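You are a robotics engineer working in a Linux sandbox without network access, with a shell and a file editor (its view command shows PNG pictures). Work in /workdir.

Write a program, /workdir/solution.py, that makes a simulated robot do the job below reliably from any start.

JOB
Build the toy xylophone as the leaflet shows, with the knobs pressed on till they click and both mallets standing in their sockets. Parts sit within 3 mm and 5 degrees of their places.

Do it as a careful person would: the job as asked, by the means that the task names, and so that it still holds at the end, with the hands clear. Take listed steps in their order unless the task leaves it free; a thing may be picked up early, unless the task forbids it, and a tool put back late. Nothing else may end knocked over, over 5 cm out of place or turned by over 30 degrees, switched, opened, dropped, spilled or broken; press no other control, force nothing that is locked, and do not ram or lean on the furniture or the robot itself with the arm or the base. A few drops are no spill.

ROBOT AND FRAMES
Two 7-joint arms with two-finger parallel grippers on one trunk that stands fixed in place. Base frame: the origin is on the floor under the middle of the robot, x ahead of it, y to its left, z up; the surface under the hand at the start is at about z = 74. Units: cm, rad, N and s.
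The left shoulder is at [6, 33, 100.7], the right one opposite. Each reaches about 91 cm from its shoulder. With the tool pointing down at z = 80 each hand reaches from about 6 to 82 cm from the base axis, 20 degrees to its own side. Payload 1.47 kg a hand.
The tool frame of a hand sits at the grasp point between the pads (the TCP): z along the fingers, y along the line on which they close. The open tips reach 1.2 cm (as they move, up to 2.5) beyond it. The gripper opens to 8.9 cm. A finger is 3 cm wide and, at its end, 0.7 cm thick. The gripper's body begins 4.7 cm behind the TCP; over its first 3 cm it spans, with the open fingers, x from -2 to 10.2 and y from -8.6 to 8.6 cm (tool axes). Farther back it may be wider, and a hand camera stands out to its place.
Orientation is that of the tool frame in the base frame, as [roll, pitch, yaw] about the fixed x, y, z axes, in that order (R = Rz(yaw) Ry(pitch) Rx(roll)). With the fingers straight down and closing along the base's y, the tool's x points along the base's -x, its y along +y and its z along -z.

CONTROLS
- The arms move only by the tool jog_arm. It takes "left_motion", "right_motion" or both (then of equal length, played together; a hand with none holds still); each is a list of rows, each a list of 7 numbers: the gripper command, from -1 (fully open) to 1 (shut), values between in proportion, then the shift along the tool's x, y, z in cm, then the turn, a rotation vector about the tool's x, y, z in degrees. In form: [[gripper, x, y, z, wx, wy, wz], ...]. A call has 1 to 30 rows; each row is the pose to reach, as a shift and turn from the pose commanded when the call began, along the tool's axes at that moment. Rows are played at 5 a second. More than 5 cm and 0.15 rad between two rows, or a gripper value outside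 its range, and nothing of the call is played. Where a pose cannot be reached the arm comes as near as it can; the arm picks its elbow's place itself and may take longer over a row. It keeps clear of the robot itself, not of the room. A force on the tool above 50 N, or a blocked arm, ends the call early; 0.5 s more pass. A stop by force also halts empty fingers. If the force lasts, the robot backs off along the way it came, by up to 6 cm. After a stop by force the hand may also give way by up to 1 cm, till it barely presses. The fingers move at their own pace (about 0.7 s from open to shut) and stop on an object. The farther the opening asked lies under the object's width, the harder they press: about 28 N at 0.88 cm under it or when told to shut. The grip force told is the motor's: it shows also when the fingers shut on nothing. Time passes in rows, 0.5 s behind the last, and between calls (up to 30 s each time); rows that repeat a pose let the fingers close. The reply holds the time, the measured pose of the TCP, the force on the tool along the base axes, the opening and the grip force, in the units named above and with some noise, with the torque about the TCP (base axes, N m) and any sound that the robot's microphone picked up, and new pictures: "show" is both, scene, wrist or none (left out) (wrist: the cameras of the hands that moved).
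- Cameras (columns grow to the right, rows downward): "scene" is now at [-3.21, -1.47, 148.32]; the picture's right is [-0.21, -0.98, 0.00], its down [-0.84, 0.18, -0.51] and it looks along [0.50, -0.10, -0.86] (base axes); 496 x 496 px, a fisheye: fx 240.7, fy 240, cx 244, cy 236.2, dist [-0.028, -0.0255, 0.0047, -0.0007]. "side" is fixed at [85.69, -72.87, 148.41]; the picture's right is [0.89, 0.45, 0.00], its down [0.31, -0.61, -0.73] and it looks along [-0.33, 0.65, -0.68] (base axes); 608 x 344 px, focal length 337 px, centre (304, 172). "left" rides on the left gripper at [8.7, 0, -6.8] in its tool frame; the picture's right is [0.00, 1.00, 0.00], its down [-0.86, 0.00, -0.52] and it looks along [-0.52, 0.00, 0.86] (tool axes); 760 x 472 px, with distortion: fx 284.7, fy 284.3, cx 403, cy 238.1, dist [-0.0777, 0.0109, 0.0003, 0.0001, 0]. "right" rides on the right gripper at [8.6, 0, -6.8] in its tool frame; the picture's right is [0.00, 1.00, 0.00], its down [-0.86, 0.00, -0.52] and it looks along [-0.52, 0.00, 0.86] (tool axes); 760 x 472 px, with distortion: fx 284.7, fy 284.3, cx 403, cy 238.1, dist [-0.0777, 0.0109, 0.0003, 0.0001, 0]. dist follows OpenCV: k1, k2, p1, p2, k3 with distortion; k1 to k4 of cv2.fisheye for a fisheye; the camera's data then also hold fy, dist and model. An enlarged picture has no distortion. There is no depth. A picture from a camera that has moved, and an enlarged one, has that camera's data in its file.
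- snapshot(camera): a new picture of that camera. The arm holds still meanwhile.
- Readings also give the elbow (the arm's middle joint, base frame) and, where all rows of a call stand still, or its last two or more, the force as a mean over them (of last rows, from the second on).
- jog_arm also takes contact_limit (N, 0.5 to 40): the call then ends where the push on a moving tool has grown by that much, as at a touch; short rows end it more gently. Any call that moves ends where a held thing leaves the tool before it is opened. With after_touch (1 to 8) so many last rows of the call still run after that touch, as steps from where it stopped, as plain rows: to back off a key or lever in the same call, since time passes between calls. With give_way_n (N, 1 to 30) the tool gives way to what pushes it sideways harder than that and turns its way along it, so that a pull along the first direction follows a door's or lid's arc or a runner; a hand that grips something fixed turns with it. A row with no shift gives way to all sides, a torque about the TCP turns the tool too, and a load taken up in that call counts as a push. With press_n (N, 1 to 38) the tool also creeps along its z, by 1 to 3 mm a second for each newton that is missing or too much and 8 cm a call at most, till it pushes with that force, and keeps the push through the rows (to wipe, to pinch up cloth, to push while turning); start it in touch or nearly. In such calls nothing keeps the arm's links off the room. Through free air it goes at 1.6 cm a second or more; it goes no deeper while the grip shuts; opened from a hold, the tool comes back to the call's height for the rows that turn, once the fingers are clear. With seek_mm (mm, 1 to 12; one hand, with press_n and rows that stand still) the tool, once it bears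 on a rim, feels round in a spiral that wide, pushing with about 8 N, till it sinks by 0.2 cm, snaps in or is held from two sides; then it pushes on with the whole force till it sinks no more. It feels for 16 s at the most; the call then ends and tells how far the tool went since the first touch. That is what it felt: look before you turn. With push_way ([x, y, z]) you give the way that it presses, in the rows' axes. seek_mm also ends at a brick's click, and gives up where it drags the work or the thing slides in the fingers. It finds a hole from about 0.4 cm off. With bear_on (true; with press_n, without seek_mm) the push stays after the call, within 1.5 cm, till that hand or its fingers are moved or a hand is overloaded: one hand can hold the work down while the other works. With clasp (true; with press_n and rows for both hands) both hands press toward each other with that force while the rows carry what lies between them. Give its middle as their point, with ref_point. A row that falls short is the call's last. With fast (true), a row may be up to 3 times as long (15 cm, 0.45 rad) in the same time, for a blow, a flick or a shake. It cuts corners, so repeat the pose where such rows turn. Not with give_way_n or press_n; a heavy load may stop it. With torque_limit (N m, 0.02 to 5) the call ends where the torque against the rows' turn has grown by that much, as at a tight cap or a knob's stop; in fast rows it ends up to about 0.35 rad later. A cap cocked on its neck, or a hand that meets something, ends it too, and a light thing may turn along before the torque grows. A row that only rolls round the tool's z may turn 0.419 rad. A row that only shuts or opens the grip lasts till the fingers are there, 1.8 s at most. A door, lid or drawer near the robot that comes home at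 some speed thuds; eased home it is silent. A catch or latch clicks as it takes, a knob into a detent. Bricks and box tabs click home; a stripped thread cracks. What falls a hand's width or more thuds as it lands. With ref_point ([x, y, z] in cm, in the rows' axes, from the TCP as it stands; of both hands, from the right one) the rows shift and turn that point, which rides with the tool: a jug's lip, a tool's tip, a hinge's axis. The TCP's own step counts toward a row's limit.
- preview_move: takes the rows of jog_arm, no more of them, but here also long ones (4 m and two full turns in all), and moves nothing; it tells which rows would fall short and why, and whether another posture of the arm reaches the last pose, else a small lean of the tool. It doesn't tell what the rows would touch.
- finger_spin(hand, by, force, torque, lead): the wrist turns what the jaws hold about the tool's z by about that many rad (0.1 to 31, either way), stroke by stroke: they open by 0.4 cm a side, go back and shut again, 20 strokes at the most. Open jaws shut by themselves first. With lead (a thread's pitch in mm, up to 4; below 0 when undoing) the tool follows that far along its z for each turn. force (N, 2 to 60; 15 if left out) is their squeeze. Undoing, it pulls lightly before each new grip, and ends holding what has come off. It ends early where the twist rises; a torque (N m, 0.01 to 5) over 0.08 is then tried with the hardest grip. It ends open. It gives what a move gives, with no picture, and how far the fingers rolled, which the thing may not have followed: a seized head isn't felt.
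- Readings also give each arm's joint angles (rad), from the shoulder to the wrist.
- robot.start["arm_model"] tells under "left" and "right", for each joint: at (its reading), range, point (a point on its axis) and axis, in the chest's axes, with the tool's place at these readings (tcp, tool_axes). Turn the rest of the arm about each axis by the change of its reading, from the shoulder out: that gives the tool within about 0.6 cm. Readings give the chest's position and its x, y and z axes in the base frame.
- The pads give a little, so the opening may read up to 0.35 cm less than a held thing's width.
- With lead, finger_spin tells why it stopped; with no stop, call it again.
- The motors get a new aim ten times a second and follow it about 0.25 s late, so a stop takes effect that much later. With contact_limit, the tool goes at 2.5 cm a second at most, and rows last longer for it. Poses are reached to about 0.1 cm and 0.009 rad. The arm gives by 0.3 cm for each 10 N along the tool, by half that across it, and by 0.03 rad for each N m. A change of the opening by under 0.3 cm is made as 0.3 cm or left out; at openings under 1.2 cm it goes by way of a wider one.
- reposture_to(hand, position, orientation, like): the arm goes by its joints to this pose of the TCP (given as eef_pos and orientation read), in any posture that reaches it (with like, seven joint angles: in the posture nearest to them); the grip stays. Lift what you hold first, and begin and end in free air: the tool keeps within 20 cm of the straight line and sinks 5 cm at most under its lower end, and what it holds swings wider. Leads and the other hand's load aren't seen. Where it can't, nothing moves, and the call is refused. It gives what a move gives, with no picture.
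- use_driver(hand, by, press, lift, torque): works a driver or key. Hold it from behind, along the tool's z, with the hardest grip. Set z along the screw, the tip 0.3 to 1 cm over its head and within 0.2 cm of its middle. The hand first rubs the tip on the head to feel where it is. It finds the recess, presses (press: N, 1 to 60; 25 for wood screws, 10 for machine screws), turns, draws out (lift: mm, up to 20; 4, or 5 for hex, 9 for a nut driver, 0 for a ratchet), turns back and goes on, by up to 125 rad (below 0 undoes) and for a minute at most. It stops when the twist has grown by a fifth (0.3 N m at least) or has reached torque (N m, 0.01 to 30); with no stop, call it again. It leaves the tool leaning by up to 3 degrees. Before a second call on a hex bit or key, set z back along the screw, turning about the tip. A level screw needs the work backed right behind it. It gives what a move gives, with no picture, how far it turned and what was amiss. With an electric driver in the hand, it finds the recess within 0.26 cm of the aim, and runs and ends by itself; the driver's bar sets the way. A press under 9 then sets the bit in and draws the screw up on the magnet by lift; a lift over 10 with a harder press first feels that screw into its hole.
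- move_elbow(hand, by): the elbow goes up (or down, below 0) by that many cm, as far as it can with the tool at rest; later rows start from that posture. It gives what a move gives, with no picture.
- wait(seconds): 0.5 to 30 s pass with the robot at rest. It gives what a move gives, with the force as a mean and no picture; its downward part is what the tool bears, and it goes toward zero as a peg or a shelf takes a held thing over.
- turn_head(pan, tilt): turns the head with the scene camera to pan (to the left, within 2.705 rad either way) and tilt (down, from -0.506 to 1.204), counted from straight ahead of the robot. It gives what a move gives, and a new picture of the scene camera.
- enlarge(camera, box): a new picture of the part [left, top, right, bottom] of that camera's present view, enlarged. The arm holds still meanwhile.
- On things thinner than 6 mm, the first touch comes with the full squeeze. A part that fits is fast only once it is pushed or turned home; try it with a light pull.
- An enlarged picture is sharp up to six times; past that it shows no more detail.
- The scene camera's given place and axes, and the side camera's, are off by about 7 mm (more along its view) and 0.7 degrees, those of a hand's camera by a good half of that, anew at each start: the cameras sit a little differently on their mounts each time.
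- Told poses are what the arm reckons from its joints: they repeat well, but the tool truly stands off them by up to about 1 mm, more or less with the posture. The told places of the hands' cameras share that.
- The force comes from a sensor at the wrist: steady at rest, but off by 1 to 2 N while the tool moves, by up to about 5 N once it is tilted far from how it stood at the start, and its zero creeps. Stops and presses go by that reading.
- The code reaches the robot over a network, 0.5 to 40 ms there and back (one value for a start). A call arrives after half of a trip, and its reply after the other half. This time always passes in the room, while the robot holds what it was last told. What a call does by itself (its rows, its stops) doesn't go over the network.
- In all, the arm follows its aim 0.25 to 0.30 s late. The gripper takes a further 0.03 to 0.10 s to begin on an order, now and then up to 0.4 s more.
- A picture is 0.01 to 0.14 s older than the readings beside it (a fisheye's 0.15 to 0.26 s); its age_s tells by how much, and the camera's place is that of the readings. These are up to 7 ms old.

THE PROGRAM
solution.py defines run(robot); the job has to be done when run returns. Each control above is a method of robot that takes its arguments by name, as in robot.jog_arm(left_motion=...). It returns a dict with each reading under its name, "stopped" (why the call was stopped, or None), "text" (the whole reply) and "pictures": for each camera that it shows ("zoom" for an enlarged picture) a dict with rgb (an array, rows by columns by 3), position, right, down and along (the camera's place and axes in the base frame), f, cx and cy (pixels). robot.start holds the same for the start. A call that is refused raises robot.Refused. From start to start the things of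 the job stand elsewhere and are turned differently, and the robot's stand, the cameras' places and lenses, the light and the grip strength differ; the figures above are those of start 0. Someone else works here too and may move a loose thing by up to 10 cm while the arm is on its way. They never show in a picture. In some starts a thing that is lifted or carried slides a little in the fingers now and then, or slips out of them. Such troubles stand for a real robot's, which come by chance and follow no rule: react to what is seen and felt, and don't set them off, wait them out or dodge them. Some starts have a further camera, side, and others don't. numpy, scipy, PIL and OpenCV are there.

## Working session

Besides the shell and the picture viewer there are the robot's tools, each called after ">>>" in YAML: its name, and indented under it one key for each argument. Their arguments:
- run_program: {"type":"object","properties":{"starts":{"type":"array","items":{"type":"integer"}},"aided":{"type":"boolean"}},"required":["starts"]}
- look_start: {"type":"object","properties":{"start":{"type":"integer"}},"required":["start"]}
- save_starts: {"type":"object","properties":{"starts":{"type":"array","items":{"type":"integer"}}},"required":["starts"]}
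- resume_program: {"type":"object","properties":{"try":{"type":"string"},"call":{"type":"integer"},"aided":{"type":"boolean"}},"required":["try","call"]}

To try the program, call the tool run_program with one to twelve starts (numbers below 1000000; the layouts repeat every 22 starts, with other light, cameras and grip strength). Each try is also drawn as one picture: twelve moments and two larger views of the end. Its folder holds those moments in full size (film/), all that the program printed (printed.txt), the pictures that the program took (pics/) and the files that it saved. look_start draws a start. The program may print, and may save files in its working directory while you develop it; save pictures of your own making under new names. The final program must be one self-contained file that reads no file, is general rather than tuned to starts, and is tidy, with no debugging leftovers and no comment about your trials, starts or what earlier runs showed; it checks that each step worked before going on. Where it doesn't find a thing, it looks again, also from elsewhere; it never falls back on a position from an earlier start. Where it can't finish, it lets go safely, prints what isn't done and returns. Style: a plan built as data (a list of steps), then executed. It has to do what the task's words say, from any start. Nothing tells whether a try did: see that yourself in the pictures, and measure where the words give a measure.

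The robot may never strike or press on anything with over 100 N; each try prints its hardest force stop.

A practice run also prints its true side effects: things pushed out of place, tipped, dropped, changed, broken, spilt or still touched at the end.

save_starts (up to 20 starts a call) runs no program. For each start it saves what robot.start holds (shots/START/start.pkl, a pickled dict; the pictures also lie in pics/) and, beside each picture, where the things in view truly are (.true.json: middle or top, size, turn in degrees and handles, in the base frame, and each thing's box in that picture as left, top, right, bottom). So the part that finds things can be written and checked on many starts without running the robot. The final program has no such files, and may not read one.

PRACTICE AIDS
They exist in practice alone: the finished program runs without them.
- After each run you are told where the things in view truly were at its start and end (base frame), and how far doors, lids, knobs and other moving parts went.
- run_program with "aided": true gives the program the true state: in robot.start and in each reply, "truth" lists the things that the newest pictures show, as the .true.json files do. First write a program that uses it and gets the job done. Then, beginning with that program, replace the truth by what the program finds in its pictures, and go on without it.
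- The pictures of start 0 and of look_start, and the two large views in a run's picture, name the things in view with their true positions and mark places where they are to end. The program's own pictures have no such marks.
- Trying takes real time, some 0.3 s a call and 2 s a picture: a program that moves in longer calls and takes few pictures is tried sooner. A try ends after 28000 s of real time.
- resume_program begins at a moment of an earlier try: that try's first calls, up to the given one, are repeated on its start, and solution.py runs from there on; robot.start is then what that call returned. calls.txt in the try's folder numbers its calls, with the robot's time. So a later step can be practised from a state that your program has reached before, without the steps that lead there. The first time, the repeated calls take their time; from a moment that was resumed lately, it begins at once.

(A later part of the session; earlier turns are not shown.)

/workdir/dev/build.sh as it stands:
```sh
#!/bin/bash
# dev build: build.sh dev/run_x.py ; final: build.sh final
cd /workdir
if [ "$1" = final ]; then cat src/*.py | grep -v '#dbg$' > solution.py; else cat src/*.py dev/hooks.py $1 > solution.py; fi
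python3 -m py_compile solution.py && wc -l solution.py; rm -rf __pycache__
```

```bash
cd /workdir && cat src/80_skill.py src/90_run.py dev/run_mallet.py dev/hooks.py
```

```text
# ---------------------------------------------------------------- handling a part

TOUCH, PUSH = 3.0, 8.0      # N
CLEAR = 0.7                 # the height over its posts at which a part is lined up at last
SEATED = 0.5                # a part that sits no higher than this is on its posts
# After a miss: so far ahead, and so far swung about the end that the camera sees.
NUDGES = ((0, 0), (0, 0), (0, 0.007), (0, -0.007), (0.15, 0), (-0.15, 0), (0, 0.014), (0, -0.014))
MALLET_NUDGES = ((0, 0), (0.3, 0), (-0.3, 0), (0, 0), (0.6, 0), (-0.6, 0), (0, 0.025), (0, -0.025))


def misfit(kind, A, B):
    """How far the ends, or the foot, of a part lie apart in two poses: level, and in height."""
    ends = kind.spine(2, 0.85)[:1 if kind.round else 2]
    offs = [apply(A, ends) - apply(T, ends) for T in kind.alike(B)]
    return min((norm(off[:, :2], 1).max(), np.abs(off[:, 2]).max()) for off in offs)


def poise(workplace, thing, place, height):
    """Brings a hand, the nearer one if it can, over a place on a part with its fingers shut."""
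    for arm in sorted(workplace.arms, key=lambda arm: norm(arm.aim[:3, 3] - place)):
        workplace.park(workplace.arms[arm is workplace.arms[0]])
        obstacles = workplace.obstacles(arm, thing)
        ways = [(hand_cost(arm, obstacles, T, 0.0) + 0.2 * apart(arm.aim, T)[1], T)
                for yaw in np.arange(-180, 180, 30) * DEG for T in [tool(place, yaw)]]
        for _, T in sorted((way for way in ways if way[0] < np.inf), key=lambda way: way[0]):
            arm.grip(0.0)
            with contextlib.suppress(NoWay):
                workplace.travel(arm, raised(T, height))
                return arm
    raise Trouble(f"no hand gets over the {thing.kind.name}")


def press_home(workplace, thing, seat, step):
    """Pushes a part down in its seat with shut fingertips, a knob till it clicks."""
    kind, base = thing.kind, workplace.base
    for x in kind.taps:
        spot = apply(seat, (x, 0, kind.bounds[1, 2] + tip_of(0)))
        arm = poise(workplace, thing, apply(base.pose, spot), step.lead + 1.5)
        workplace.sight_base([arm.look()], without=[thing])
        top, unloaded = tool(apply(base.pose, spot), yaw_of(arm.aim)), arm.force
        arm.glide(raised(top, step.lead + 0.5))
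        for force in (TOUCH, PUSH):
            height = arm.feel(raised(top, -SEATED), force, 0.1) - SEATED
            log(" tap", arm.side, height)  #dbg
            if height < SEATED:
                break
        there = abs(height) < SEATED
        if there and step.click and not any(arm.press(unloaded) for _ in range(3)):
            workplace.flaws.append(f"a {kind.name} did not click under the hardest push")
        arm.glide(raised(top, step.lead + 2))
        if not there:
            raise Trouble(f"the {kind.name} does not sit right")
    workplace.book(thing, seat)
    workplace.park(arm)


class Errand:
    """One move being made. `held` is the pose of the part in the frame of the tool."""

    def __init__(self, workplace, move):
        self.workplace, self.move = workplace, move
        self.arm, self.thing, self.kind = move.arm, move.thing, move.thing.kind
        self.seat = inv(workplace.base.pose) @ move.goal
        self.held = self.first_held = None

    @property
    def holding(self):
        hold = self.move.hold
        return not self.arm.opening and hold.width - 0.5 < self.arm.gap < hold.span + 0.3

    def draw(self):
        """Sets the fingertips on the part and draws it over the table."""
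        move, arm = self.move, self.arm
        depth = apply(move.start, self.kind.bulk.points)[:, 2].max() - TABLE_Z
        if not arm.feel(move.pick(0.3), TOUCH + 1, 0.5) and arm.feel(move.pick(-depth), TOUCH, 0.1):
            log(" touch", arm.force, arm.measured[:3, 3])  #dbg
            arm.glide(raised(arm.aim, -TOUCH * GIVE))
            arm.glide(shifted(arm.aim, (move.goal - move.start)[:3, 3]), 0.6)
            log(" drawn", arm.force, arm.measured[:3, 3])  #dbg
            self.thing.pose = move.goal
        arm.glide(raised(arm.aim, HOVER), 1.5)

    def take(self):
        """Looks at the part from close by, grips it and lifts it."""
        workplace, move, arm, thing = self.workplace, self.move, self.arm, self.thing
        lean = 0.02 if self.kind is MALLET and not thing.toppled else 0.003
        view, fits = arm.look(), []
        for reaches in (WIDE_SEARCH, WIDE_SEARCH[2:]):
            fits.append(resting(move.start, thing.solids, (1.5, 1.5, 0.05, lean, lean, 0.1)))
            fit([view], fits[-1:], workplace.scene(thing), reaches)
        part = max(fits, key=lambda estimate: estimate.share)
        log(" at pick", part.share, part.change[:6] * SHOW, part.doubt[:2], "wide", fits[0].share)  #dbg
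        vague = move.step is not LAY_DOWN and part.doubt[:2].max() > 0.6
        if vague or part.share < self.kind.proof:
            raise Trouble(f"the {self.kind.name} is not where it was")
        move.start = raised(part.pose, move.start[2, 3] - part.pose[2, 3])
        arm.glide(move.pick(HOVER - 1))
        if arm.feel(move.pick(), TOUCH + 1, 0.5) < 0.25:
            arm.grip(0.0)
        log(" gap", arm.gap, arm.force, "off", (arm.measured - move.pick())[:3, 3], arm.reply["stopped"] and arm.reply["stopped"][:80])  #dbg
        if self.holding:
            self.held = inv(move.hold.after)
        else:
            arm.grip(move.opening)
        arm.glide(move.pick(HOVER), 1.5)
        if not self.holding:
            raise Trouble(f"the fingers did not get hold of the {self.kind.name}")

    def inspect(self, with_base=False):
        """Sees how the part lies in the fingers; gives its pose, and that of its seat.

        A mallet's foot does not show against the base, so it keeps the lean that was seen before."""
        workplace, hold, view = self.workplace, self.move.hold, self.arm.look()
        guess, sways, base = view.tool @ inv(hold.after), (0.005, 0.02), workplace.base.pose
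        if self.kind is MALLET and with_base:
            guess, sways = view.tool @ self.first_held, (0.05, 0.015)
        elif self.kind is MALLET:
            sways = (0.05 if self.thing.tidy else 0.15,) * 2
        pads = guess @ pose(apply(hold.after, (0, 0, tip_of(hold.width) - 0.5)))
        part = Estimate(guess, (0.3, 0.15, 0.15, *sways, 0.02), self.thing.solids, pads)
        if with_base:
            base = workplace.sight_base([view], part, without=[self.thing])
        else:
            fit([view], [part], workplace.scene(self.thing), WIDE_SEARCH)
        log(" held", part.share, part.change[:6] * SHOW, "true", true_change(self.kind, guess, pads))  #dbg
        if not self.holding or part.share < self.kind.proof:
            raise Trouble(f"the {self.kind.name} is not in the fingers as it should be")
        self.held = inv(view.tool) @ part.pose
        return part.pose, base @ self.seat

    def bring(self, T):
        """Carries the part to a pose."""
        self.workplace.travel(self.arm, T @ inv(self.held), self.thing,
                              [self.kind.bulk.moved(self.held)])

    def line_up(self):
        """Holds the part just over its posts; gives the pose of the tool that seats it."""
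        arm = self.arm
        for look in range(4):
            part, seat = self.inspect(with_base=True)
            if self.kind.round:
                seat = seat @ spun(yaw_of(inv(seat) @ part))
            home = seat @ inv(part) @ arm.aim
            error = misfit(self.kind, part, seat)[0]
            log("   misfit", error, "height", part[2, 3] - seat[2, 3])  #dbg
            arm.glide(raised(home, self.move.step.lead + CLEAR))
            if look and error < 0.12:
                break
        return home

    def lower(self, home):
        """Lets the part down over its posts; tells whether it went onto them.

        A knob that rubs on the tapered tip of its post is pushed on."""
        arm, step = self.arm, self.move.step
        for force in (TOUCH, PUSH):
            height = step.drop + arm.feel(raised(home, step.drop), force, 0.2)
            log(" lower", height)  #dbg
            if not (step.click and SEATED < height < step.lead - 0.2):
                break
        return height < max(step.drop + 0.3, SEATED)

    def let_go(self, step):
        self.arm.grip(self.move.hold.width + RELEASE_SLACK)
        self.held = None
        self.arm.glide(withdrawn(self.arm.aim, step), 1.5)

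    def looks_seated(self):
        """Whether a picture shows the part in its seat beyond doubt."""
        part = resting(self.thing.pose, self.thing.solids, (0.5, 0.5, 0.5, 0.05, 0.05, 0.05))
        base = self.workplace.sight_base([self.arm.look()], part, without=[self.thing])
        aside, above = misfit(self.kind, part.pose, base @ self.seat)
        log(" seated", part.share, aside, above, "tilt", np.arccos(min(1, part.pose[2, 2])) / DEG, true_of(self.kind, self.thing.place) if self.kind is MALLET else "")  #dbg
        if part.share > self.kind.proof and aside > 0.8:
            raise Trouble(f"the {self.kind.name} lies beside its seat")
        return part.share > self.kind.proof and max(aside, above) < SEATED

    def put_in(self):
        """Puts the part into its seat, and makes sure that it sits there."""
        workplace, arm, step = self.workplace, self.arm, self.move.step
        self.inspect()
        self.first_held = self.held
        self.bring(raised(workplace.base.pose @ self.seat, step.lead + SIGHT))
        for ahead, swing in MALLET_NUDGES if self.kind is MALLET else NUDGES:
            home = self.line_up()
            pivot = upright(*home[:3, 3], yaw_of(home)) @ pose((CAMERA[0, 3], 0, 0))
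            home = pivot @ upright(ahead, 0, 0, swing) @ inv(pivot) @ home
            if ahead or swing:
                arm.glide(raised(home, step.lead + CLEAR))
            if self.lower(home):
                break
            arm.glide(raised(home, step.lead + CLEAR), 0.5)
        else:
            raise Trouble(f"the {self.kind.name} does not go into its seat")
        self.let_go(step)
        self.thing.pose = workplace.base.pose @ self.seat
        if not step.click and self.looks_seated():
            workplace.book(self.thing, self.seat)
        else:
            press_home(workplace, self.thing, self.seat, step)

    def put_down(self, T):
        """Lowers the part till it touches, or to a pose, and lets go of it."""
        self.arm.feel(raised(T @ inv(self.held), -0.05), TOUCH, 0.4)
        self.thing.pose = self.arm.aim @ self.held
        self.let_go(LAY_DOWN)

    def make(self):
        """Makes the move; tells whether it is known afterwards how the part lies."""
        move, toppled = self.move, self.thing.toppled
        self.workplace.park(self.arm, move.swivel)
        self.arm.grip(move.opening)
        self.workplace.travel(self.arm, move.pick(HOVER))
        if move.step is DRAW:
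            self.draw()
        elif move.step is LAY_DOWN:
            self.take()
            self.bring(raised(move.goal, SIGHT))
            self.put_down(move.goal)
            self.thing.pose, self.thing.fetched = move.goal, True
        else:
            self.take()
            self.put_in()
        self.workplace.park(self.arm, move.swivel)
        return not (move.step is DRAW or (toppled and move.step is LAY_DOWN))

    def give_up(self):
        """If the hand still has the part, it takes it back, or else puts it down where it is.

        A knob that has left the pads may have lodged behind them, so it is taken back, too."""
        if self.held is None or (self.arm.gap < 0.3 and self.kind is not KNOB):
            return
        back = self.move.start
        try:
            self.bring(raised(back, SIGHT + 2 * (self.kind is MALLET)))
        except Trouble:
            back = self.arm.aim @ self.held
            back = raised(back, TABLE_Z - self.kind.foot(back))
        if self.arm.gap > 0.3:
            self.put_down(back)
        else:
            self.let_go(LAY_DOWN)


# ---------------------------------------------------------------- the job

PATIENCE = 15               # after so many tries for one seat, the job is given up


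def press_if_threaded(workplace, step, things):
    """Finishes a part that has fallen into a seat; tells whether there was one."""
    for thing, seat in itertools.product(things, workplace.free_seats(step)):
        if max(misfit(step.kind, thing.pose, seat)) < SEATED:
            press_home(workplace, thing, inv(workplace.base.pose) @ seat, step)
            return True
    return False


def next_move(workplace, step, things, setbacks, spoilt):
    """The best move for one of the things; a spoilt one is made again only if there is no other."""
    for shunned in [spoilt] + [[]] * bool(spoilt):
        if move := Planner(workplace, setbacks, shunned).choose(
                things, workplace.free_seats(step), step):
            return move
    raise Trouble(f"no {step.kind.name} was found within reach")


def fill_seat(workplace, step):
    """Fills one seat of a step, looking the table over anew after each setback."""
    seated, setbacks, spoilt, doubted, sure = len(workplace.seated), 0, [], None, True
    for _ in range(PATIENCE):
        errand = None
        try:
            if not sure:
                workplace.look_again(step, setbacks - 1, doubted)
            things = [thing for thing in workplace.things if thing.kind is step.kind]
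            if not press_if_threaded(workplace, step, things):
                move = next_move(workplace, step, things, setbacks, spoilt)
                errand, doubted = Errand(workplace, move), move.thing
                mark(workplace, move)  #dbg
                sure = errand.make()
        except Trouble as trouble:
            log("TROUBLE", trouble)  #dbg
            print(f"Setback: {trouble}.")
            setbacks, sure = setbacks + 1, False
            if errand:
                spoilt.append(errand.move)
                errand.give_up()
        if len(workplace.seated) > seated:
            return
    raise Trouble(f"no {step.kind.name} could be fitted")


def run(robot):
    workplace = Workplace(robot)
    steps = list(PLAN)
    try:
        workplace.get_ready()
        while steps:
            while workplace.free_seats(steps[0]):
                fill_seat(workplace, steps[0])
            del steps[0]
    except Trouble as trouble:
        names = ", ".join(step.kind.name for step in steps)
        workplace.flaws.append(f"{trouble}; still to be fitted: {names}")
    for arm in workplace.arms:
        with contextlib.suppress(Trouble):
            workplace.park(arm)
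    print("\n".join(f"Not done: {flaw}." for flaw in workplace.flaws) or "The xylophone is built.")
DROPS = [0]
_travel = Workplace.travel
def travel(self, arm, goal, held=None, load=()):
    if held is not None and DROPS[0] < 2 and not getattr(self, "calm", -1) == len(self.seated):
        solids = hand_solids(max(arm.gap, arm.opening)) + CAMERA_BODY + list(load)
        rows, _ = self.obstacles(arm, held).route(arm.chain, arm.joints, arm.aim, goal, solids)
        if rows:
            k = int(RNG.random() ** 1.5 * len(rows) * 0.9) + 1
            log("DROP", held.kind.name, k, len(rows), rows[k - 1][:3, 3])
            arm.play(rows[:k]); arm.opening = arm.gap + 1.0; arm.play((rows[k:] + rows[-1:] * 2)[:2]); arm.play([arm.aim] * 2); arm.grip(0.0)
            self.calm = len(self.seated); DROPS[0] += 1
            raise Trouble("dropped on purpose")
    _travel(self, arm, goal, held, load)
Workplace.travel = travel
_get_ready = Workplace.get_ready
def get_ready(self):
    _get_ready(self)
Workplace.get_ready = get_ready
PLAN[:] = PLAN[-1:]
_run = run
def run(robot):
    global RNG
    RNG = np.random.default_rng(int(robot.start["pictures"]["left"]["rgb"].sum()))
    try: _run(robot)
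    except Exception as t:
        import traceback; log(traceback.format_exc()); print("CRASH", repr(t))
    finally:
        pickle.dump(dict(shots=SHOTS, marks=MARKS), open("log.pkl", "wb"))


import pickle, time
np.set_printoptions(precision=2, suppress=True, linewidth=200)
SHOTS, NOW, CALLS, MARKS = [], [0.0], [0], {}
SHOW = np.array([1, 1, 1, 57.3, 57.3, 57.3])
LOGF = open("log.txt", "w") if "OFFLINE" not in globals() else None
def log(*a):
    print(f"[{NOW[0]:.0f}|c{CALLS[0]}|s{len(SHOTS)-1}]", *[round(float(x), 2) if isinstance(x, (float, np.floating)) else x for x in a], flush=True, file=LOGF)
def note(arm, reply):
    NOW[0] = reply["time_s"]; CALLS[0] += NOW[0] > 0
    odd = [l for l in reply["text"].split("\n") if l and not l.startswith(("left_", "right_", "time_s", "chest", "head", "stopped", "truth")) and "picture" not in l and "joints allow" not in l]
    stop = reply["stopped"] or ""
    if "as much as was asked" in stop and len(stop) < 190: stop = ""
    if (stop or odd) and reply["time_s"] > 0: log("  !", arm.side, stop[:200], [o[:200] for o in odd], arm.force)
def true_change(kind, guess, frame):
    truth = SHOTS[-1].get("truth")
    if not truth: return ""
    truth = truth["things"] if isinstance(truth, dict) else truth
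    mid = apply(guess, kind.bounds.mean(0))
    near = min((t for t in truth if kind.name in t["name"]), key=lambda t: norm(t["centre"] - mid), default=None)
    if near is None or norm(near["centre"] - mid) > 8: return "-"
    return f"{(near['centre'] - mid) @ frame[:3, :3]} t{near['tilt']}"
VERBOSE = False
def true_of(kind, place):
    for shot in SHOTS[::-1][:4]:
        truth = shot.get("truth")
        if not truth: return ""
        truth = truth["things"] if isinstance(truth, dict) else truth
        for t in truth:
            if kind.name in t["name"] and norm(t["centre"] - place) < 6: return f"true {t['centre']} t{t['tilt']} y{t['yaw']}"
    return "-"
def mark(w, move):
    log("MOVE", describe(move))
    MARKS[CALLS[0]] = dict(dump(w), seated=[(k.name, s) for k, s in w.seated], gains=[a.gain for a in w.arms], aims=[a.aim for a in w.arms], openings=[a.opening for a in w.arms], fetched=[t.fetched for t in w.things])
def keep(arm, picture):
    SHOTS.append(dict(side=arm.side, pic={k: v for k, v in picture.items() if k != "rgb"}, gap=arm.gap, gain=arm.gain, mount=arm.mount, q=arm.joints, aim=arm.aim, call=CALLS[0], truth=arm.reply.get("truth"), fits=[]))
def fitted(views, e):
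    if len(views) == 1 and SHOTS and np.allclose(views[0].eye, (views[0].told @ SHOTS[-1]["mount"])[:3, 3]) and np.allclose(views[0].told[:3, 3], SHOTS[-1]["pic"]["position"]):
        name = next((k.name for k in (BASE, LEAFLET, HOLDER, *PARTS) if k.solids[0] is e.solids[0]), None)
        SHOTS[-1]["fits"].append(dict(name=name, n=len(e.solids), guess=e.guess, pose=e.pose, share=e.share, frame=e.frame, spread=e.spread))
def dump(w):
    return dict(things=[(t.kind.name, t.pose) for t in w.things], heights=w.clutter.heights.astype(np.uint8), mounts=[a.mount for a in w.arms], joints=[a.joints for a in w.arms])
def describe(m):
    h=m.hold;y,p,r=tool_angles(h.after)/DEG;sk=yaw_of(h.before@inv(h.after))/DEG
    return f'{m.thing.kind.name} {m.arm.side[0]} c{m.cost:.0f} p{p:.0f} o{h.after[0,3]:.0f}'+(f' r{r:.0f}' if abs(r)>1 else '')+(f' k{sk:.0f}' if abs(sk)>1 else '')+(f' s{m.swivel}' if m.swivel else '')+(' slant' if m.slant else '')+f' {m.start[0,3]:.0f},{m.start[1,3]:.0f}'+(' LAY' if m.step is LAY_DOWN else ' DRAW' if m.step is DRAW else '')+f' >{m.goal[0,3]:.0f},{m.goal[1,3]:.0f}'
```

```bash
cd /workdir && cat src/00_head.py src/10_solid.py src/20_kit.py
```

```text
"""Builds the toy xylophone of the leaflet: rails, bars, keeper strips, knobs, mallets.

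Lengths are in cm and angles in rad. A pose is a 4 x 4 matrix. The parts are found by
fitting their outlines to the pictures of the hand cameras, which are calibrated first.
"""
import contextlib
import functools
import itertools
from dataclasses import dataclass, replace

import cv2
import numpy as np
from scipy import ndimage
from scipy.spatial import ConvexHull, cKDTree
from scipy.spatial.transform import Rotation

TABLE_Z, TABLE_EDGE = 74.0, 19.5
UP = np.array([0.0, 0.0, 1.0])
DEG = np.pi / 180
SIDES = (1, -1)


class Trouble(Exception):
    """Something did not go as planned."""


class NoWay(Trouble):
    """An arm cannot get to a pose, and has not moved."""


# ---------------------------------------------------------------- poses

def pose(at=(0, 0, 0), turn=(0, 0, 0)):
    """The pose with this place and this rotation vector."""
    T = np.eye(4)
    T[:3, :3] = cv2.Rodrigues(np.array(turn, float))[0]
    T[:3, 3] = at
    return T


def upright(x, y, z, yaw=0.0):
    return pose((x, y, z), (0, 0, yaw))


def spun(yaw):
    return pose(turn=(0, 0, yaw))


def tool(at, yaw, pitch=0.0, roll=0.0):
    """A tool that points down, its camera toward yaw; pitch swings the tips that way."""
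    return (upright(*at, yaw) @ pose(turn=(np.pi, 0, 0)) @ pose(turn=(0, pitch, 0))
            @ pose(turn=(roll, 0, 0)))


def tool_angles(T):
    """Yaw, pitch and roll of a tool."""
    return np.array([yaw_of(T), np.arcsin(T[2, 0]), np.arctan2(-T[2, 1], -T[2, 2])])


def inv(T):
    out = np.eye(4)
    out[:3, :3] = T[:3, :3].T
    out[:3, 3] = -T[:3, :3].T @ T[:3, 3]
    return out


def apply(T, points):
    return np.asarray(points, float) @ T[:3, :3].T + T[:3, 3]


def rotvec(R):
    return Rotation.from_matrix(R[:3, :3]).as_rotvec()


def twist(T):
    """Shift and rotation vector of a pose, as six numbers."""
    return np.r_[T[:3, 3], rotvec(T)]


def shifted(T, by):
    """T moved along the base axes."""
    return pose(by) @ T


def raised(T, by):
    return shifted(T, by * UP)


def yaw_of(T):
    return np.arctan2(T[1, 0], T[0, 0])


def wrap(angle):
    return (angle + np.pi) % (2 * np.pi) - np.pi


def norm(v, axis=None):
    return np.linalg.norm(v, axis=axis)


def unit(v):
    return v / np.maximum(np.linalg.norm(v, axis=-1, keepdims=True), 1e-12)


def blend(A, B, s):
    """The pose at the share s of the way from A to B."""
    T = A @ pose(turn=s * rotvec(inv(A) @ B))
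    T[:3, 3] = (1 - s) * A[:3, 3] + s * B[:3, 3]
    return T


def apart(A, B):
    """Distance and angle between two poses."""
    return norm(A[:3, 3] - B[:3, 3]), norm(rotvec(inv(A) @ B))


def akin(A, B):
    distance, angle = apart(A, B)
    return distance < 2.5 and angle < 9 * DEG


def grid(*axes):
    """All combinations of these coordinates, as an array of points."""
    return np.stack(np.meshgrid(*axes, indexing="ij"), -1).reshape(-1, len(axes))


# ---------------------------------------------------------------- solids

class Solid:
    """A convex body of one material. Its outline counts in a fit as much as it is trusted."""

    def __init__(self, material, points, trust=1.0):
        hull = ConvexHull(points)
        self.material, self.points, self.trust = material, np.asarray(points, float), trust
        self.planes = np.unique(hull.equations.round(6), axis=0)
        self.centre = (self.points.min(0) + self.points.max(0)) / 2
        self.radius = norm(self.points - self.centre, 1).max()
        face, corner = np.nonzero(hull.neighbors > np.arange(len(hull.neighbors))[:, None])
        ends = np.stack([hull.simplices[face, (corner + k) % 3] for k in (1, 2)], 1)
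        sides = hull.equations[np.stack([face, hull.neighbors[face, corner]], 1)]
        crease = norm(sides[:, 0] - sides[:, 1], 1) > 1e-5
        self.edges, self.sides = self.points[ends[crease]], sides[crease]

    def moved(self, T, trust=1.0):
        return Solid(self.material, apply(T, self.points), trust)

    def outline(self, eye):
        """The edges that form the outline, as seen from a point."""
        facing = self.sides[..., :3] @ eye + self.sides[..., 3] > 0
        return self.edges[facing[:, 0] != facing[:, 1]]

    def hit(self, eye, rays):
        """How far each unit ray from the eye runs till it enters the body."""
        depth = np.full(len(rays), np.inf)
        to_centre = self.centre - eye
        near = np.nonzero(to_centre @ to_centre - (rays @ to_centre) ** 2 < self.radius ** 2)[0]
        if len(near):
            slope = rays[near] @ self.planes[:, :3].T
            slope[np.abs(slope) < 1e-9] = 1e-9
            t = -(self.planes[:, :3] @ eye + self.planes[:, 3]) / slope
            enter = np.where(slope < 0, t, 0).max(1)
            leave = np.where(slope > 0, t, np.inf).min(1)
            depth[near] = np.where(enter < leave, enter, np.inf)
        return depth

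    def distance(self, points):
        """A lower bound for the distance of each point from the body, below 0 inside."""
        return (points @ self.planes[:, :3].T + self.planes[:, 3]).max(-1)

    def skin(self):
        """Points spread over the surface."""
        step = np.clip(self.radius / 20, 0.45, 1.0)
        points = grid(*(np.linspace(a, b, int((b - a) / step) + 2)
                        for a, b in zip(self.points.min(0), self.points.max(0))))
        outside = points @ self.planes[:, :3].T + self.planes[:, 3]
        nearest, by = outside.argmax(1), outside.max(1)
        onto = points - by[:, None] * self.planes[nearest, :3]
        return onto[np.abs(by) < step / 2]


def box(material, xs, ys, zs):
    return Solid(material, grid(xs, ys, zs))


def ring(x, y, z, radius, sides):
    a = np.arange(sides) * 2 * np.pi / sides
    radius *= 2 / (1 + np.cos(np.pi / sides))
    return np.c_[x + radius * np.cos(a), y + radius * np.sin(a), np.full(sides, z)]


def lathe(material, x, y, profile, sides=20):
    """A turned body round an upright axis; the profile lists (radius, height)."""
    return Solid(material, np.concatenate([ring(x, y, z, r, sides) for r, z in profile]))


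def cast(scene, eye, rays):
    """Depth and material of what each ray meets first; a scene lists (pose, solids)."""
    lands = eye[0] + rays[:, 0] * (TABLE_Z - eye[2]) / np.minimum(rays[:, 2], -1e-3)
    material = np.where(lands > TABLE_EDGE, "table", "unknown").astype("U8")
    depth = np.full(len(rays), np.inf)
    for T, solids in scene:
        own_eye, own_rays = apply(inv(T), eye), rays @ T[:3, :3]
        for solid in solids:
            t = solid.hit(own_eye, own_rays)
            nearer = t < depth
            depth[nearer], material[nearer] = t[nearer], solid.material
    return depth, material


# ---------------------------------------------------------------- the kit and the plan

PLATE_TOP, FELT_TOP, SOCKET_TOP, PIN_TOP = 1.6, 2.9, 4.2, 4.45
BLOCK_TOP, KEEPER_TOP, POST_TOP = 4.5, 5.5, 6.5
POSTS = np.array([(-14.5, 4.347), (11.1, 2.581)])
SOCKET = (14.7, 2.0)
BAR_COLOURS = ("red", "orange", "yellow", "green", "teal", "blue", "purple", "pink")


@dataclass(frozen=True)
class Pinch:
    """How a part that has toppled is gripped and stood up again."""
    places: list        # poses in the part: the pads meet there, closing along y
    width: float
    leans: tuple        # degrees from upright at which it may be let go on the table


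@dataclass(eq=False)
class Kind:
    """A sort of thing: its shape, the colours it is found by, and how it is gripped."""
    name: str
    solids: list
    paints: tuple
    count: int = 1
    turns: int = 2              # how many turns about its z leave it as it was
    width: float = 0.0          # between the pads
    grip: tuple = (0.0, 0.0)    # the heights between which the pads lie on it
    offsets: tuple = (0.0,)     # grip places along it, the best first
    taps: tuple = (0.0,)        # places along it where the fingertips press it home
    pinch: Pinch = None
    proof: float = 0.55         # the share of its outline that has to be seen

    @property
    def round(self):
        return self.turns > 2

    def bulk(self):
        return Solid("load", np.concatenate([solid.points for solid in self.solids]))

    @property
    def bounds(self):
        return np.array([self.bulk.points.min(0), self.bulk.points.max(0)])

    def spine(self, count, inset=0.0):
        """Points along its long axis, from end to end but for the inset."""
        axis = np.eye(3)[2 * self.round]
        half = np.ptp(self.bounds, axis=0) @ axis / 2 - inset
        middle = self.bulk.centre if self.round else self.solids[0].centre
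        return middle + np.linspace(-half, half, count)[:, None] * axis

    def alike(self, T):
        """All poses that fill the same space as this one."""
        return [T @ spun(2 * np.pi * k / self.turns) for k in range(self.turns)]

    def foot(self, T):
        """The height of the lowest point."""
        return apply(T, self.bulk.points)[:, 2].min()

    def tipped(self, angle):
        """The pose in which it touches the floor z = 0, tipped over, with its middle over 0."""
        T = pose(turn=(0, angle, 0) if self.round else (-angle, 0, 0))
        return shifted(T, (*-apply(T, self.bulk.centre)[:2], -self.foot(T)))


@dataclass(eq=False)
class Thing:
    kind: Kind
    pose: np.ndarray
    solids: list
    fetched: bool = False       # it has been laid down at a handier spot

    @property
    def place(self):
        return apply(self.pose, self.kind.bulk.centre)

    @property
    def toppled(self):
        return self.pose[2, 2] < np.cos(45 * DEG)

    @property
    def tidy(self):
        """Whether it stands upright on the table, or in its holder."""
        return self.pose[2, 2] > np.cos(0.5 * DEG) and self.pose[2, 3] < TABLE_Z + 0.6

    def among(self, things):
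        """Whether one of these things is of its kind and at its place."""
        return any(other.kind is self.kind and norm(other.place - self.place) < 1
                   for other in things)

    @property
    def skin(self):
        return apply(self.pose, np.concatenate([solid.skin for solid in self.solids]))


def hole(x, y, z, radius, material="black"):
    return lathe(material, x, y, [(radius, z - 0.01), (radius, z + 0.003)], 14)


def base_solids():
    corners = [(-15.46, 5.67), (15.46, 3.28)]
    solids = [Solid("wood", np.concatenate([ring(x, s * y, z, 1.2, 32) for x, y in corners
                                            for s in SIDES for z in (0.3, PLATE_TOP)]))]
    post = [(0.3, PLATE_TOP), (0.3, POST_TOP - 0.4), (0.13, POST_TOP)]
    for s in SIDES:
        solids += [lathe("steel", x, s * y, post) for x, y in POSTS]
        solids += [lathe("wood", SOCKET[0], s * SOCKET[1], [(1.0, PLATE_TOP), (1.0, SOCKET_TOP)])]
    return solids


def rail_solids():
    solids = [box("brown", (-11.87, 11.87), (-0.7, 0.7), (0, 1.15)),
              box("white", (-11.87, 11.87), (-0.5, 0.5), (1.15, 1.3))]
    for s in SIDES:
        solids += [box("brown", (s * 11.87, s * 13.84), (-0.7, 0.7), (0, 2.9)),
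                   hole(s * 12.83, 0, 2.9, 0.35)]
    pin = [(0.2, 1.3), (0.2, 2.5), (0.08, 2.85)]
    return solids + [lathe("steel", (k - 3.5) * 2.807, 0, pin, 10) for k in range(8)]


def strip_solids(material, length, width, holes_at, hole_radius):
    return ([box(material, (-length / 2, length / 2), (-width / 2, width / 2), (0, 1))]
            + [hole(s * holes_at, 0, 1, hole_radius) for s in SIDES])


def knob_solids():
    dome = [(0.9 * np.cos(a), 1.08 + 0.62 * np.sin(a)) for a in np.linspace(0, 1.45, 7)]
    return [lathe("black", 0, 0, [(0.9, 0)] + dome)]


def mallet_solids():
    head = [(1.1 * np.cos(a), 13.9 + 1.1 * np.sin(a)) for a in np.linspace(-1.45, 1.45, 11)]
    return [lathe("red", 0, 0, head), lathe("wood", 0, 0, [(0.3, 0), (0.3, 13)], 14)]


def edge_pinch(y, offsets, lean):
    """A strip that stands on its edge is gripped by its faces, and leant over till it falls."""
    return Pinch([pose((x, -y, 0.5), (s * np.pi / 2, 0, 0)) for x in offsets for s in SIDES],
                 1.0, (lean,))


def bar_kind(colour, length):
    return Kind(f"{colour} bar", strip_solids(colour, length, 2.4, 0.276 * length, 0.275),
                (colour,), width=2.4, grip=(0.25, 1.0), offsets=(0, -2, 2, -4, 4),
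                pinch=edge_pinch(0.8, (0, -3, 3), 48))


LONG_GRIPS, LONG_TAPS = (4.5, 6, 3, 1.5, 0, 7.5, -2, -4, -6.5, 9), (-9.8, 9.8)
BASE = Kind("base", base_solids(), ("wood",), turns=1, proof=0.45)
RAIL = Kind("rail", rail_solids(), ("brown", "walnut", "white", "grey"), count=2, width=1.4,
            grip=(0.2, 1.15), offsets=LONG_GRIPS, taps=LONG_TAPS,
            pinch=Pinch([upright(s * 12.85, 0, 2.4, np.pi / 2) for s in SIDES], 1.97, (15, 30)))
BARS = [bar_kind(colour, 15 - 0.7 * k) for k, colour in enumerate(BAR_COLOURS)]
KEEPER = Kind("keeper strip", strip_solids("white", 27.68, 1.4, 12.83, 0.35), ("white", "grey"),
              count=2, width=1.4, grip=(0.2, 1.0), offsets=LONG_GRIPS, taps=LONG_TAPS,
              pinch=edge_pinch(0.7, (0, -5, 5), 46))
KNOB = Kind("knob", knob_solids(), ("black",), count=4, turns=18, width=1.8, grip=(0.35, 1.2),
            pinch=Pinch([upright(0, 0, 0.7), pose((0, 0, 0.85), (np.pi / 2, 0, 0))], 1.8,
                        (0, 15, 30, 90, 105)))
MALLET = Kind("mallet", mallet_solids(), ("red",), count=2, turns=18, width=2.2, grip=(12.6, 15.2),
              pinch=Pinch([upright(0, 0, 13.9)], 2.2, (86.5,)))
SHAFT_PINCH = Pinch([upright(0, 0, z) for z in (10.5, 8, 5.5)], 0.6, MALLET.pinch.leans)
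HOLDER = Kind("mallet holder", [box("walnut", (-4.5, 4.5), (-2.6, 2.6), (0, 4))],
              ("walnut", "brown"))
LEAFLET = Kind("leaflet", [Solid("white", [(x, s * 21.2, z) for s in SIDES for x, z in
                                           ((0, 0), (17, 29), (19.5, 29), (19.5, 0))])],
               ("white", "grey"))
PARTS = [RAIL, *BARS, KEEPER, KNOB, MALLET]


@dataclass(frozen=True, eq=False)
class Step:
    """Parts of one kind go into these seats, given in the frame of the base."""
    kind: Kind
    seats: list
    lead: float             # how far above its seat a part meets its posts, pins or socket
    drop: float = 0.0       # how far above its seat it is let go; below 0, only once it stands
    click: bool = False     # it has to be pressed till it clicks


def strip_seats(z):
    (x, y), (dx, dy) = POSTS.mean(0), POSTS[1] - POSTS[0]
    return [upright(x, s * y, z, s * np.arctan2(dy, dx)) for s in SIDES]


LAY_DOWN, DRAW = Step(None, [], 0.0, drop=0.1), Step(None, [], 0.0)
PLAN = [
    Step(RAIL, strip_seats(PLATE_TOP), POST_TOP - PLATE_TOP, drop=0.2),
    *(Step(bar, [upright(-11.5 + 2.8 * k, 0, FELT_TOP, np.pi / 2)], PIN_TOP - FELT_TOP, drop=0.95)
      for k, bar in enumerate(BARS)),
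    Step(KEEPER, strip_seats(BLOCK_TOP), POST_TOP - BLOCK_TOP, drop=0.2),
    Step(KNOB, [upright(x, s * y, KEEPER_TOP) for x, y in POSTS for s in SIDES],
         POST_TOP - KEEPER_TOP, drop=0.25, click=True),
    Step(MALLET, [upright(SOCKET[0], s * SOCKET[1], PLATE_TOP) for s in SIDES],
         SOCKET_TOP - PLATE_TOP, drop=-0.3),
]


# ---------------------------------------------------------------- the hand

OPEN = 8.88
CAMERA = pose((8.66, 0, -6.73), (0, -31.1 * DEG, 0)) @ spun(np.pi / 2)
HAND_BODY = [
    Solid("hand", [*grid((-2.3, 2.6), (-5.1, 5.1), [-4.7]), *grid((-3.5, 3.7), (-5, 5), [-12]),
                   *grid((-3.7, 3.7), (-4.4, 4.4), [-15.5])]),
    box("hand", (-5.7, -3), (-1.9, 1.9), (-12.1, -8.1)),
    lathe("hand", 0, 0, [(4.6, -15), (4.6, -20)], 12),
]
CAMERA_BODY = [
    Solid("hand", [(x, s * 1.4, z) for s in SIDES for x, z in (
        (7.4, -7.8), (9.9, -6.5), (11.2, -8.7), (8.9, -10), (3.6, -12.9), (3.6, -11.4))]),
]


def tip_of(gap):
    """How far the fingertips reach beyond the TCP."""
    return np.sqrt(5.5 ** 2 - (gap / 2 - 0.9) ** 2) - 3.02


@functools.lru_cache(maxsize=None)
def finger_solids(gap):
    half, tip = gap / 2, tip_of(gap)
    knuckle = np.interp(gap, (0, 2.5, OPEN), (5.3, 6.5, 8.8)), -3.7 - 0.35 * gap
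    link = [(half, tip - 4.1), (half + 1.5, tip - 4.1), knuckle, (5, -5 - 0.45 * gap), (1.5, -4.7)]
    solids = []
    for s in SIDES:
        solids += [box("finger", (-1.5, 1.5), (s * half, s * (half + 0.68)), (tip - 4.2, tip)),
                   box("finger", (-1.25, 1.25), (s * (half + 0.6), s * (half + 1.35)),
                       (tip - 4.7, tip - 1.1)),
                   Solid("hand", [(x, s * y, z) for x in (-1.55, 1.55) for y, z in link])]
    return solids


def hand_solids(gap):
    return finger_solids(round(gap, 1)) + HAND_BODY
```

```bash
cd /workdir && cat src/40_find.py && dev/build.sh dev/run_mallet.py
```

```text
# ---------------------------------------------------------------- finding things

def patches(view, materials, z, hidden):
    """The outlines of the patches of these colours, laid onto a level plane."""
    mask = cv2.morphologyEx(view.mask(materials), cv2.MORPH_CLOSE, np.ones((3, 3), np.uint8))
    mask[view.silhouette(view.own + hidden, 5) > 0] = 0
    for contour in cv2.findContours(mask, cv2.RETR_EXTERNAL, cv2.CHAIN_APPROX_NONE)[0]:
        if len(contour) > 15:
            yield view.on_plane(contour[:, 0], z)[:, :2].clip(-200, 200).astype(np.float32)


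def guesses(view, kind, solids, hidden):
    """Rough poses of such things, from patches of the right colour and size."""
    paints = {*kind.paints, *(solid.material for solid in solids[len(kind.solids):])} & set(HUES)
    if kind is LEAFLET:
        for patch in patches(view, paints, TABLE_Z, hidden):
            corners = cv2.approxPolyDP(patch, 0.8, True)[:, 0]
            for a, b in zip(corners, np.roll(corners, 1, 0)):
                if abs(norm(a - b) - 2 * kind.bounds[1, 1]) < 3 and abs(unit(a - b)[0]) < 0.6:
                    yield upright(*(a + b) / 2, TABLE_Z, np.arctan((b - a)[0] / (a - b)[1]))
        return
    mark = kind.solids[0]
    z = TABLE_Z + 0.5 * (kind is MALLET)
    size = (kind.bounds[1] - kind.bounds[0])[:2]
    for patch in patches(view, paints, z + mark.centre[2], hidden):
        centre, sides, angle = cv2.minAreaRect(patch)
        slant = norm(centre - view.eye[:2]) / (view.eye[2] - z)
        excess = np.sort(sides)[::-1] - size
        if slant < 1.6 and (excess > -0.4 - 0.12 * size).all() and (excess < 1.5 + 3 * slant).all():
            yaw = (angle + 90 * (sides[0] < sides[1])) * DEG
            for turn in (0, np.pi) if kind.turns == 1 else (0,):
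                yield upright(*centre, z, yaw + turn)


def clash(thing, others):
    """Whether the middle of a thing lies within another thing."""
    middle = apply(thing.pose, thing.solids[0].centre)
    return any(other.solids[0].distance(apply(inv(other.pose), middle)) < 0.5 for other in others)


def detect(views, kind, solids, others=(), seeds=(), hidden=()):
    """All things of a kind that the pictures show, apart from the other things, the surest first.

    `seeds` are further poses to try, and the scene `hidden` is left out of the search."""
    tries = [(norm(T[:3, 3] - view.eye), view, T) for view in views
             for T in (*guesses(view, kind, solids, list(hidden)), *seeds)]
    others = list(others)
    scene, found = [(thing.pose, thing.solids) for thing in others], []
    lean = 0.02 if kind is MALLET else 0.006
    for _, view, T in sorted(tries, key=lambda t: t[0]):
        if clash(Thing(kind, T, solids), others + [thing for share, thing in found if share > 0.9]):
            continue
        estimate = resting(T, solids, (3, 3, 0.25, lean, lean, 0.3))
        fit([view], [estimate], scene)
        if estimate.share > kind.proof and estimate.doubt[:2].max() < 0.5:
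            mark = solids[0].centre
            seen = view.project(apply(estimate.pose, mark))
            T = upright(*view.on_plane(seen, T[2, 3] + mark[2])[:2], T[2, 3], yaw_of(estimate.pose))
            found.append((estimate.share, Thing(kind, T @ pose(-mark * (1, 1, 0)), solids)))
    things = []
    for share, thing in sorted(found, key=lambda f: -f[0]):
        if not clash(thing, others + things):
            thing.share = share  #dbg
            things.append(thing)
    return things


def nearest(views, place):
    return sorted(views, key=lambda view: norm(view.eye - place))[:4]


def stray(view, paints, scene):
    """The pixels of these colours that no known thing accounts for."""
    mask = view.mask(paints)
    row, column = np.nonzero(mask)
    _, known = cast(scene, view.eye, view.rays(np.c_[column, row]))
    mask[row, column] = ~np.isin(known, paints)
    return mask


def suspects(views, kind, scene, xs, ys):
    """Places where the pictures agree on stray colours of a part."""
    zs = TABLE_Z + np.arange(-1.2, 8 + kind.bounds[1, 2] / 2, 0.8)
    points = grid(xs, ys, zs)
    shown, painted = np.zeros((2, len(points)))
    for view in views:
        mask, hand = stray(view, kind.paints, scene), view.silhouette(view.own, 6)
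        mask = cv2.morphologyEx(mask, cv2.MORPH_OPEN, np.ones((3, 3), np.uint8))
        shown += view.read(1 - hand, points)
        painted += view.read(cv2.dilate(mask, np.ones((3, 3), np.uint8)) * (1 - hand), points)
    agreed = (painted >= 2) & (painted > 0.7 * shown)
    labels, count = ndimage.label(agreed.reshape(len(xs), len(ys), -1), np.ones((3, 3, 3)))
    blobs = [np.nonzero(labels.ravel() == k + 1)[0] for k in range(count)]
    blobs.sort(key=lambda blob: -painted[blob].sum())
    return [np.average(points[blob], 0, (painted[blob] / shown[blob]) ** 4) for blob in blobs[:12]]


def along(axis, at):
    """A pose with its x along an axis and its y level."""
    return (upright(*at, np.arctan2(axis[1], axis[0]))
            @ pose(turn=(0, -np.arcsin(np.clip(axis[2], -1, 1)), 0)))


def attitudes(views, kind, scene, place):
    """Rough poses of a part that passes through a place, lying any way."""
    k = np.arange(5000)
    rise = 1 - (2 * k + 1) / len(k)
    axes = np.c_[np.sqrt(1 - rise ** 2)[:, None] * np.c_[np.cos(2.4 * k), np.sin(2.4 * k)], rise]
    spine = kind.spine(25)
    line = place + axes[:, None] * np.arange(-24, 25)[:, None] * norm(spine[1] - spine[0])
    masks = [(view, np.float32(stray(view, paints, scene))) for view in views
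             for paints in [kind.paints] + [("wood",)] * (kind is MALLET)]
    votes = sum(view.read(cv2.GaussianBlur(mask, (0, 0), 2), line) for view, mask in masks)
    scores = np.lib.stride_tricks.sliding_window_view(votes, 25, 1).sum(2)
    best, poses = scores.max(), []
    while scores.max() > 0.85 * best and len(poses) < 18:
        k, first = np.unravel_index(scores.argmax(), scores.shape)
        scores[axes @ axes[k] > np.cos(45 * DEG)] = 0
        T = along(axes[k], line[k, first + 12])
        poses += ([T @ pose(turn=(0, np.pi / 2, 0))] if kind.round else
                  [T @ pose(turn=(roll * DEG, 0, 0)) for roll in (0, 45, 90)])
    return [T @ pose(-spine[12]) for T in poses]


def face_up(kind, T):
    """A pose that fills the same space, with a strip's face up, or a round part's y level."""
    if kind.round and abs(T[2, 2]) < 0.9999:
        return along(T[:3, 2], T[:3, 3]) @ pose(turn=(0, np.pi / 2, 0))
    if T[2, 2] < 0 and kind in (KEEPER, *BARS):
        return T @ pose((0, 0, 1), (np.pi, 0, 0))
    return T


def at_rest(kind, T):
    """The nearest pose in which a part would lie still on a level top."""
    angle = np.arccos(np.clip(T[2, 2], -1, 1))
    angle = min((0, 86.5 * DEG) if kind is MALLET else (0, np.pi / 2, np.pi),
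                key=lambda rest: abs(rest - angle))
    middle = apply(T, kind.bulk.centre)
    still = min((upright(*middle[:2], 0, yaw_of(T @ inv(U))) @ U for U in (
        kind.tipped(s * angle) for s in SIDES)), key=lambda U: apart(U, T)[1])
    foot = middle[2] - apply(still, kind.bulk.centre)[2]
    return raised(still, foot if foot > TABLE_Z + 0.7 else TABLE_Z + 0.5 * (
        kind is MALLET and angle == 0))


def buried(kind, T, scene):
    """How deep a part in this pose would reach into the table or into other things."""
    points = apply(T, kind.solids[0].skin)
    return max(TABLE_Z - kind.foot(T), *(-solid.distance(apply(inv(U), points)).min()
                                         for U, solids in scene for solid in solids
                                         if solid.material not in ("steel", "black")))


def locate(views, kind, scene, poses):
    """The pose of a part that may lie any way, starting from rough poses, and how sure it is."""
    def judged(estimate, reaches, bonus):
        fit(views, [estimate], scene, reaches)
        T = estimate.pose
        whole = sum(match(view, T, kind.solids, [], 1).expected for view in views)
        merit = estimate.seen / (0.6 * estimate.expected + 0.4 * whole + 4)
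        if VERBOSE: log("   ", bonus, estimate.share, merit, buried(kind, T, scene), apply(T, kind.bulk.centre), "tilt", np.arccos(min(1, T[2, 2])) / DEG, yaw_of(T) / DEG)  #dbg
        return merit + bonus - 2 * max(buried(kind, T, scene) - 0.2, 0), face_up(kind, T)

    fits = [judged(Estimate(T, (1, 1, 1, 0.3, 0.3, 0.3), kind.solids, T @ pose(kind.bulk.centre)),
                   (20, 10, 5, 3, 2), -0.06) for T in poses]
    for T in [at_rest(kind, T) for T in poses[:1] + [T for merit, T in fits if merit > 0.2]]:
        rise = 0.01 if kind.foot(T) < TABLE_Z + 0.6 else 0.3
        fits.append(judged(resting(T, kind.solids, (1, 1, rise, 0.001, 0.001, 0.3)), (6, 3, 2),
                           0.04 * (kind is KEEPER and T[2, 2] > 0.9)))
    return max(fits, key=lambda fitted: fitted[0])


class Clutter:
    """Heights of whatever else stands about: space is free where the table was seen through it."""
    CELL, TALL = 0.5, 70.0
    XS, YS = np.arange(0, 110, CELL), np.arange(-85, 80, CELL)
    LEVELS = (0, *range(1, 14), *range(14, 32, 2))

    def __init__(self):
        self.cells = grid(self.XS, self.YS)
        self.heights = np.full(len(self.cells), self.TALL)

    def carve(self, view):
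        clear = cv2.erode(view.mask(["table"]), np.ones((7, 7), np.uint8))
        clear = cv2.dilate(clear, np.ones((5, 5), np.uint8))
        clear[view.silhouette(view.own, 6) > 0] = 0
        for level in self.LEVELS:
            cells = np.nonzero(self.heights > level)[0]
            points = np.c_[self.cells[cells], np.full(len(cells), TABLE_Z + level)]
            self.heights[cells[view.read(clear, points) > 0]] = level

    def covers(self, place):
        return self.heights[norm(self.cells - place[:2], 1).argmin()] > place[2] - TABLE_Z

    def erase(self, thing):
        """Takes a known thing out of the map."""
        corners = apply(thing.pose, grid(*thing.kind.bounds.T))[:, :2]
        sides = ConvexHull(corners).equations
        self.heights[(self.cells @ sides[:, :2].T + sides[:, 2]).max(1) < 1.5] = 0

    def points(self):
        """Points on the surface of the clutter; beside the robot, walls are taken to run on."""
        heights = self.heights.reshape(len(self.XS), -1).copy()
        near = np.searchsorted(self.XS, (36, 44))
        heights[:near[0]] = self.TALL * (heights[near[0]:near[1]] == self.TALL).all(0)
        heights = np.minimum(ndimage.grey_opening(heights, 2),
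                             np.maximum(ndimage.grey_opening(heights, 9), 14))
        top, foot = heights.ravel(), ndimage.grey_erosion(heights, 3).ravel()
        return np.concatenate([np.c_[self.cells[on], np.full(on.sum(), TABLE_Z + z)]
                               for z in (*np.arange(1, 15, 0.5), *np.arange(15, self.TALL))
                               for on in [(foot <= z) & (z <= top)]])


2203 solution.py
```

```bash
cd /workdir && cat src/*.py | grep -v '#dbg$' | awk 'length>100'; cat dev/ed.py
```

```text
        A mallet's foot does not show against the base, so it keeps the lean that was seen before."""
def sub(f,a,b):
    f='/workdir/'+f;s=open(f).read();assert s.count(a)==1,(f,s.count(a),a);open(f,'w').write(s.replace(a,b))
def between(f,a,b,new):
    f='/workdir/'+f;s=open(f).read();assert s.count(a)==1,(f,s.count(a),a);i=s.index(a);j=s.index(b,i+1) if b else len(s);open(f,'w').write(s[:i]+new+s[j:])
```

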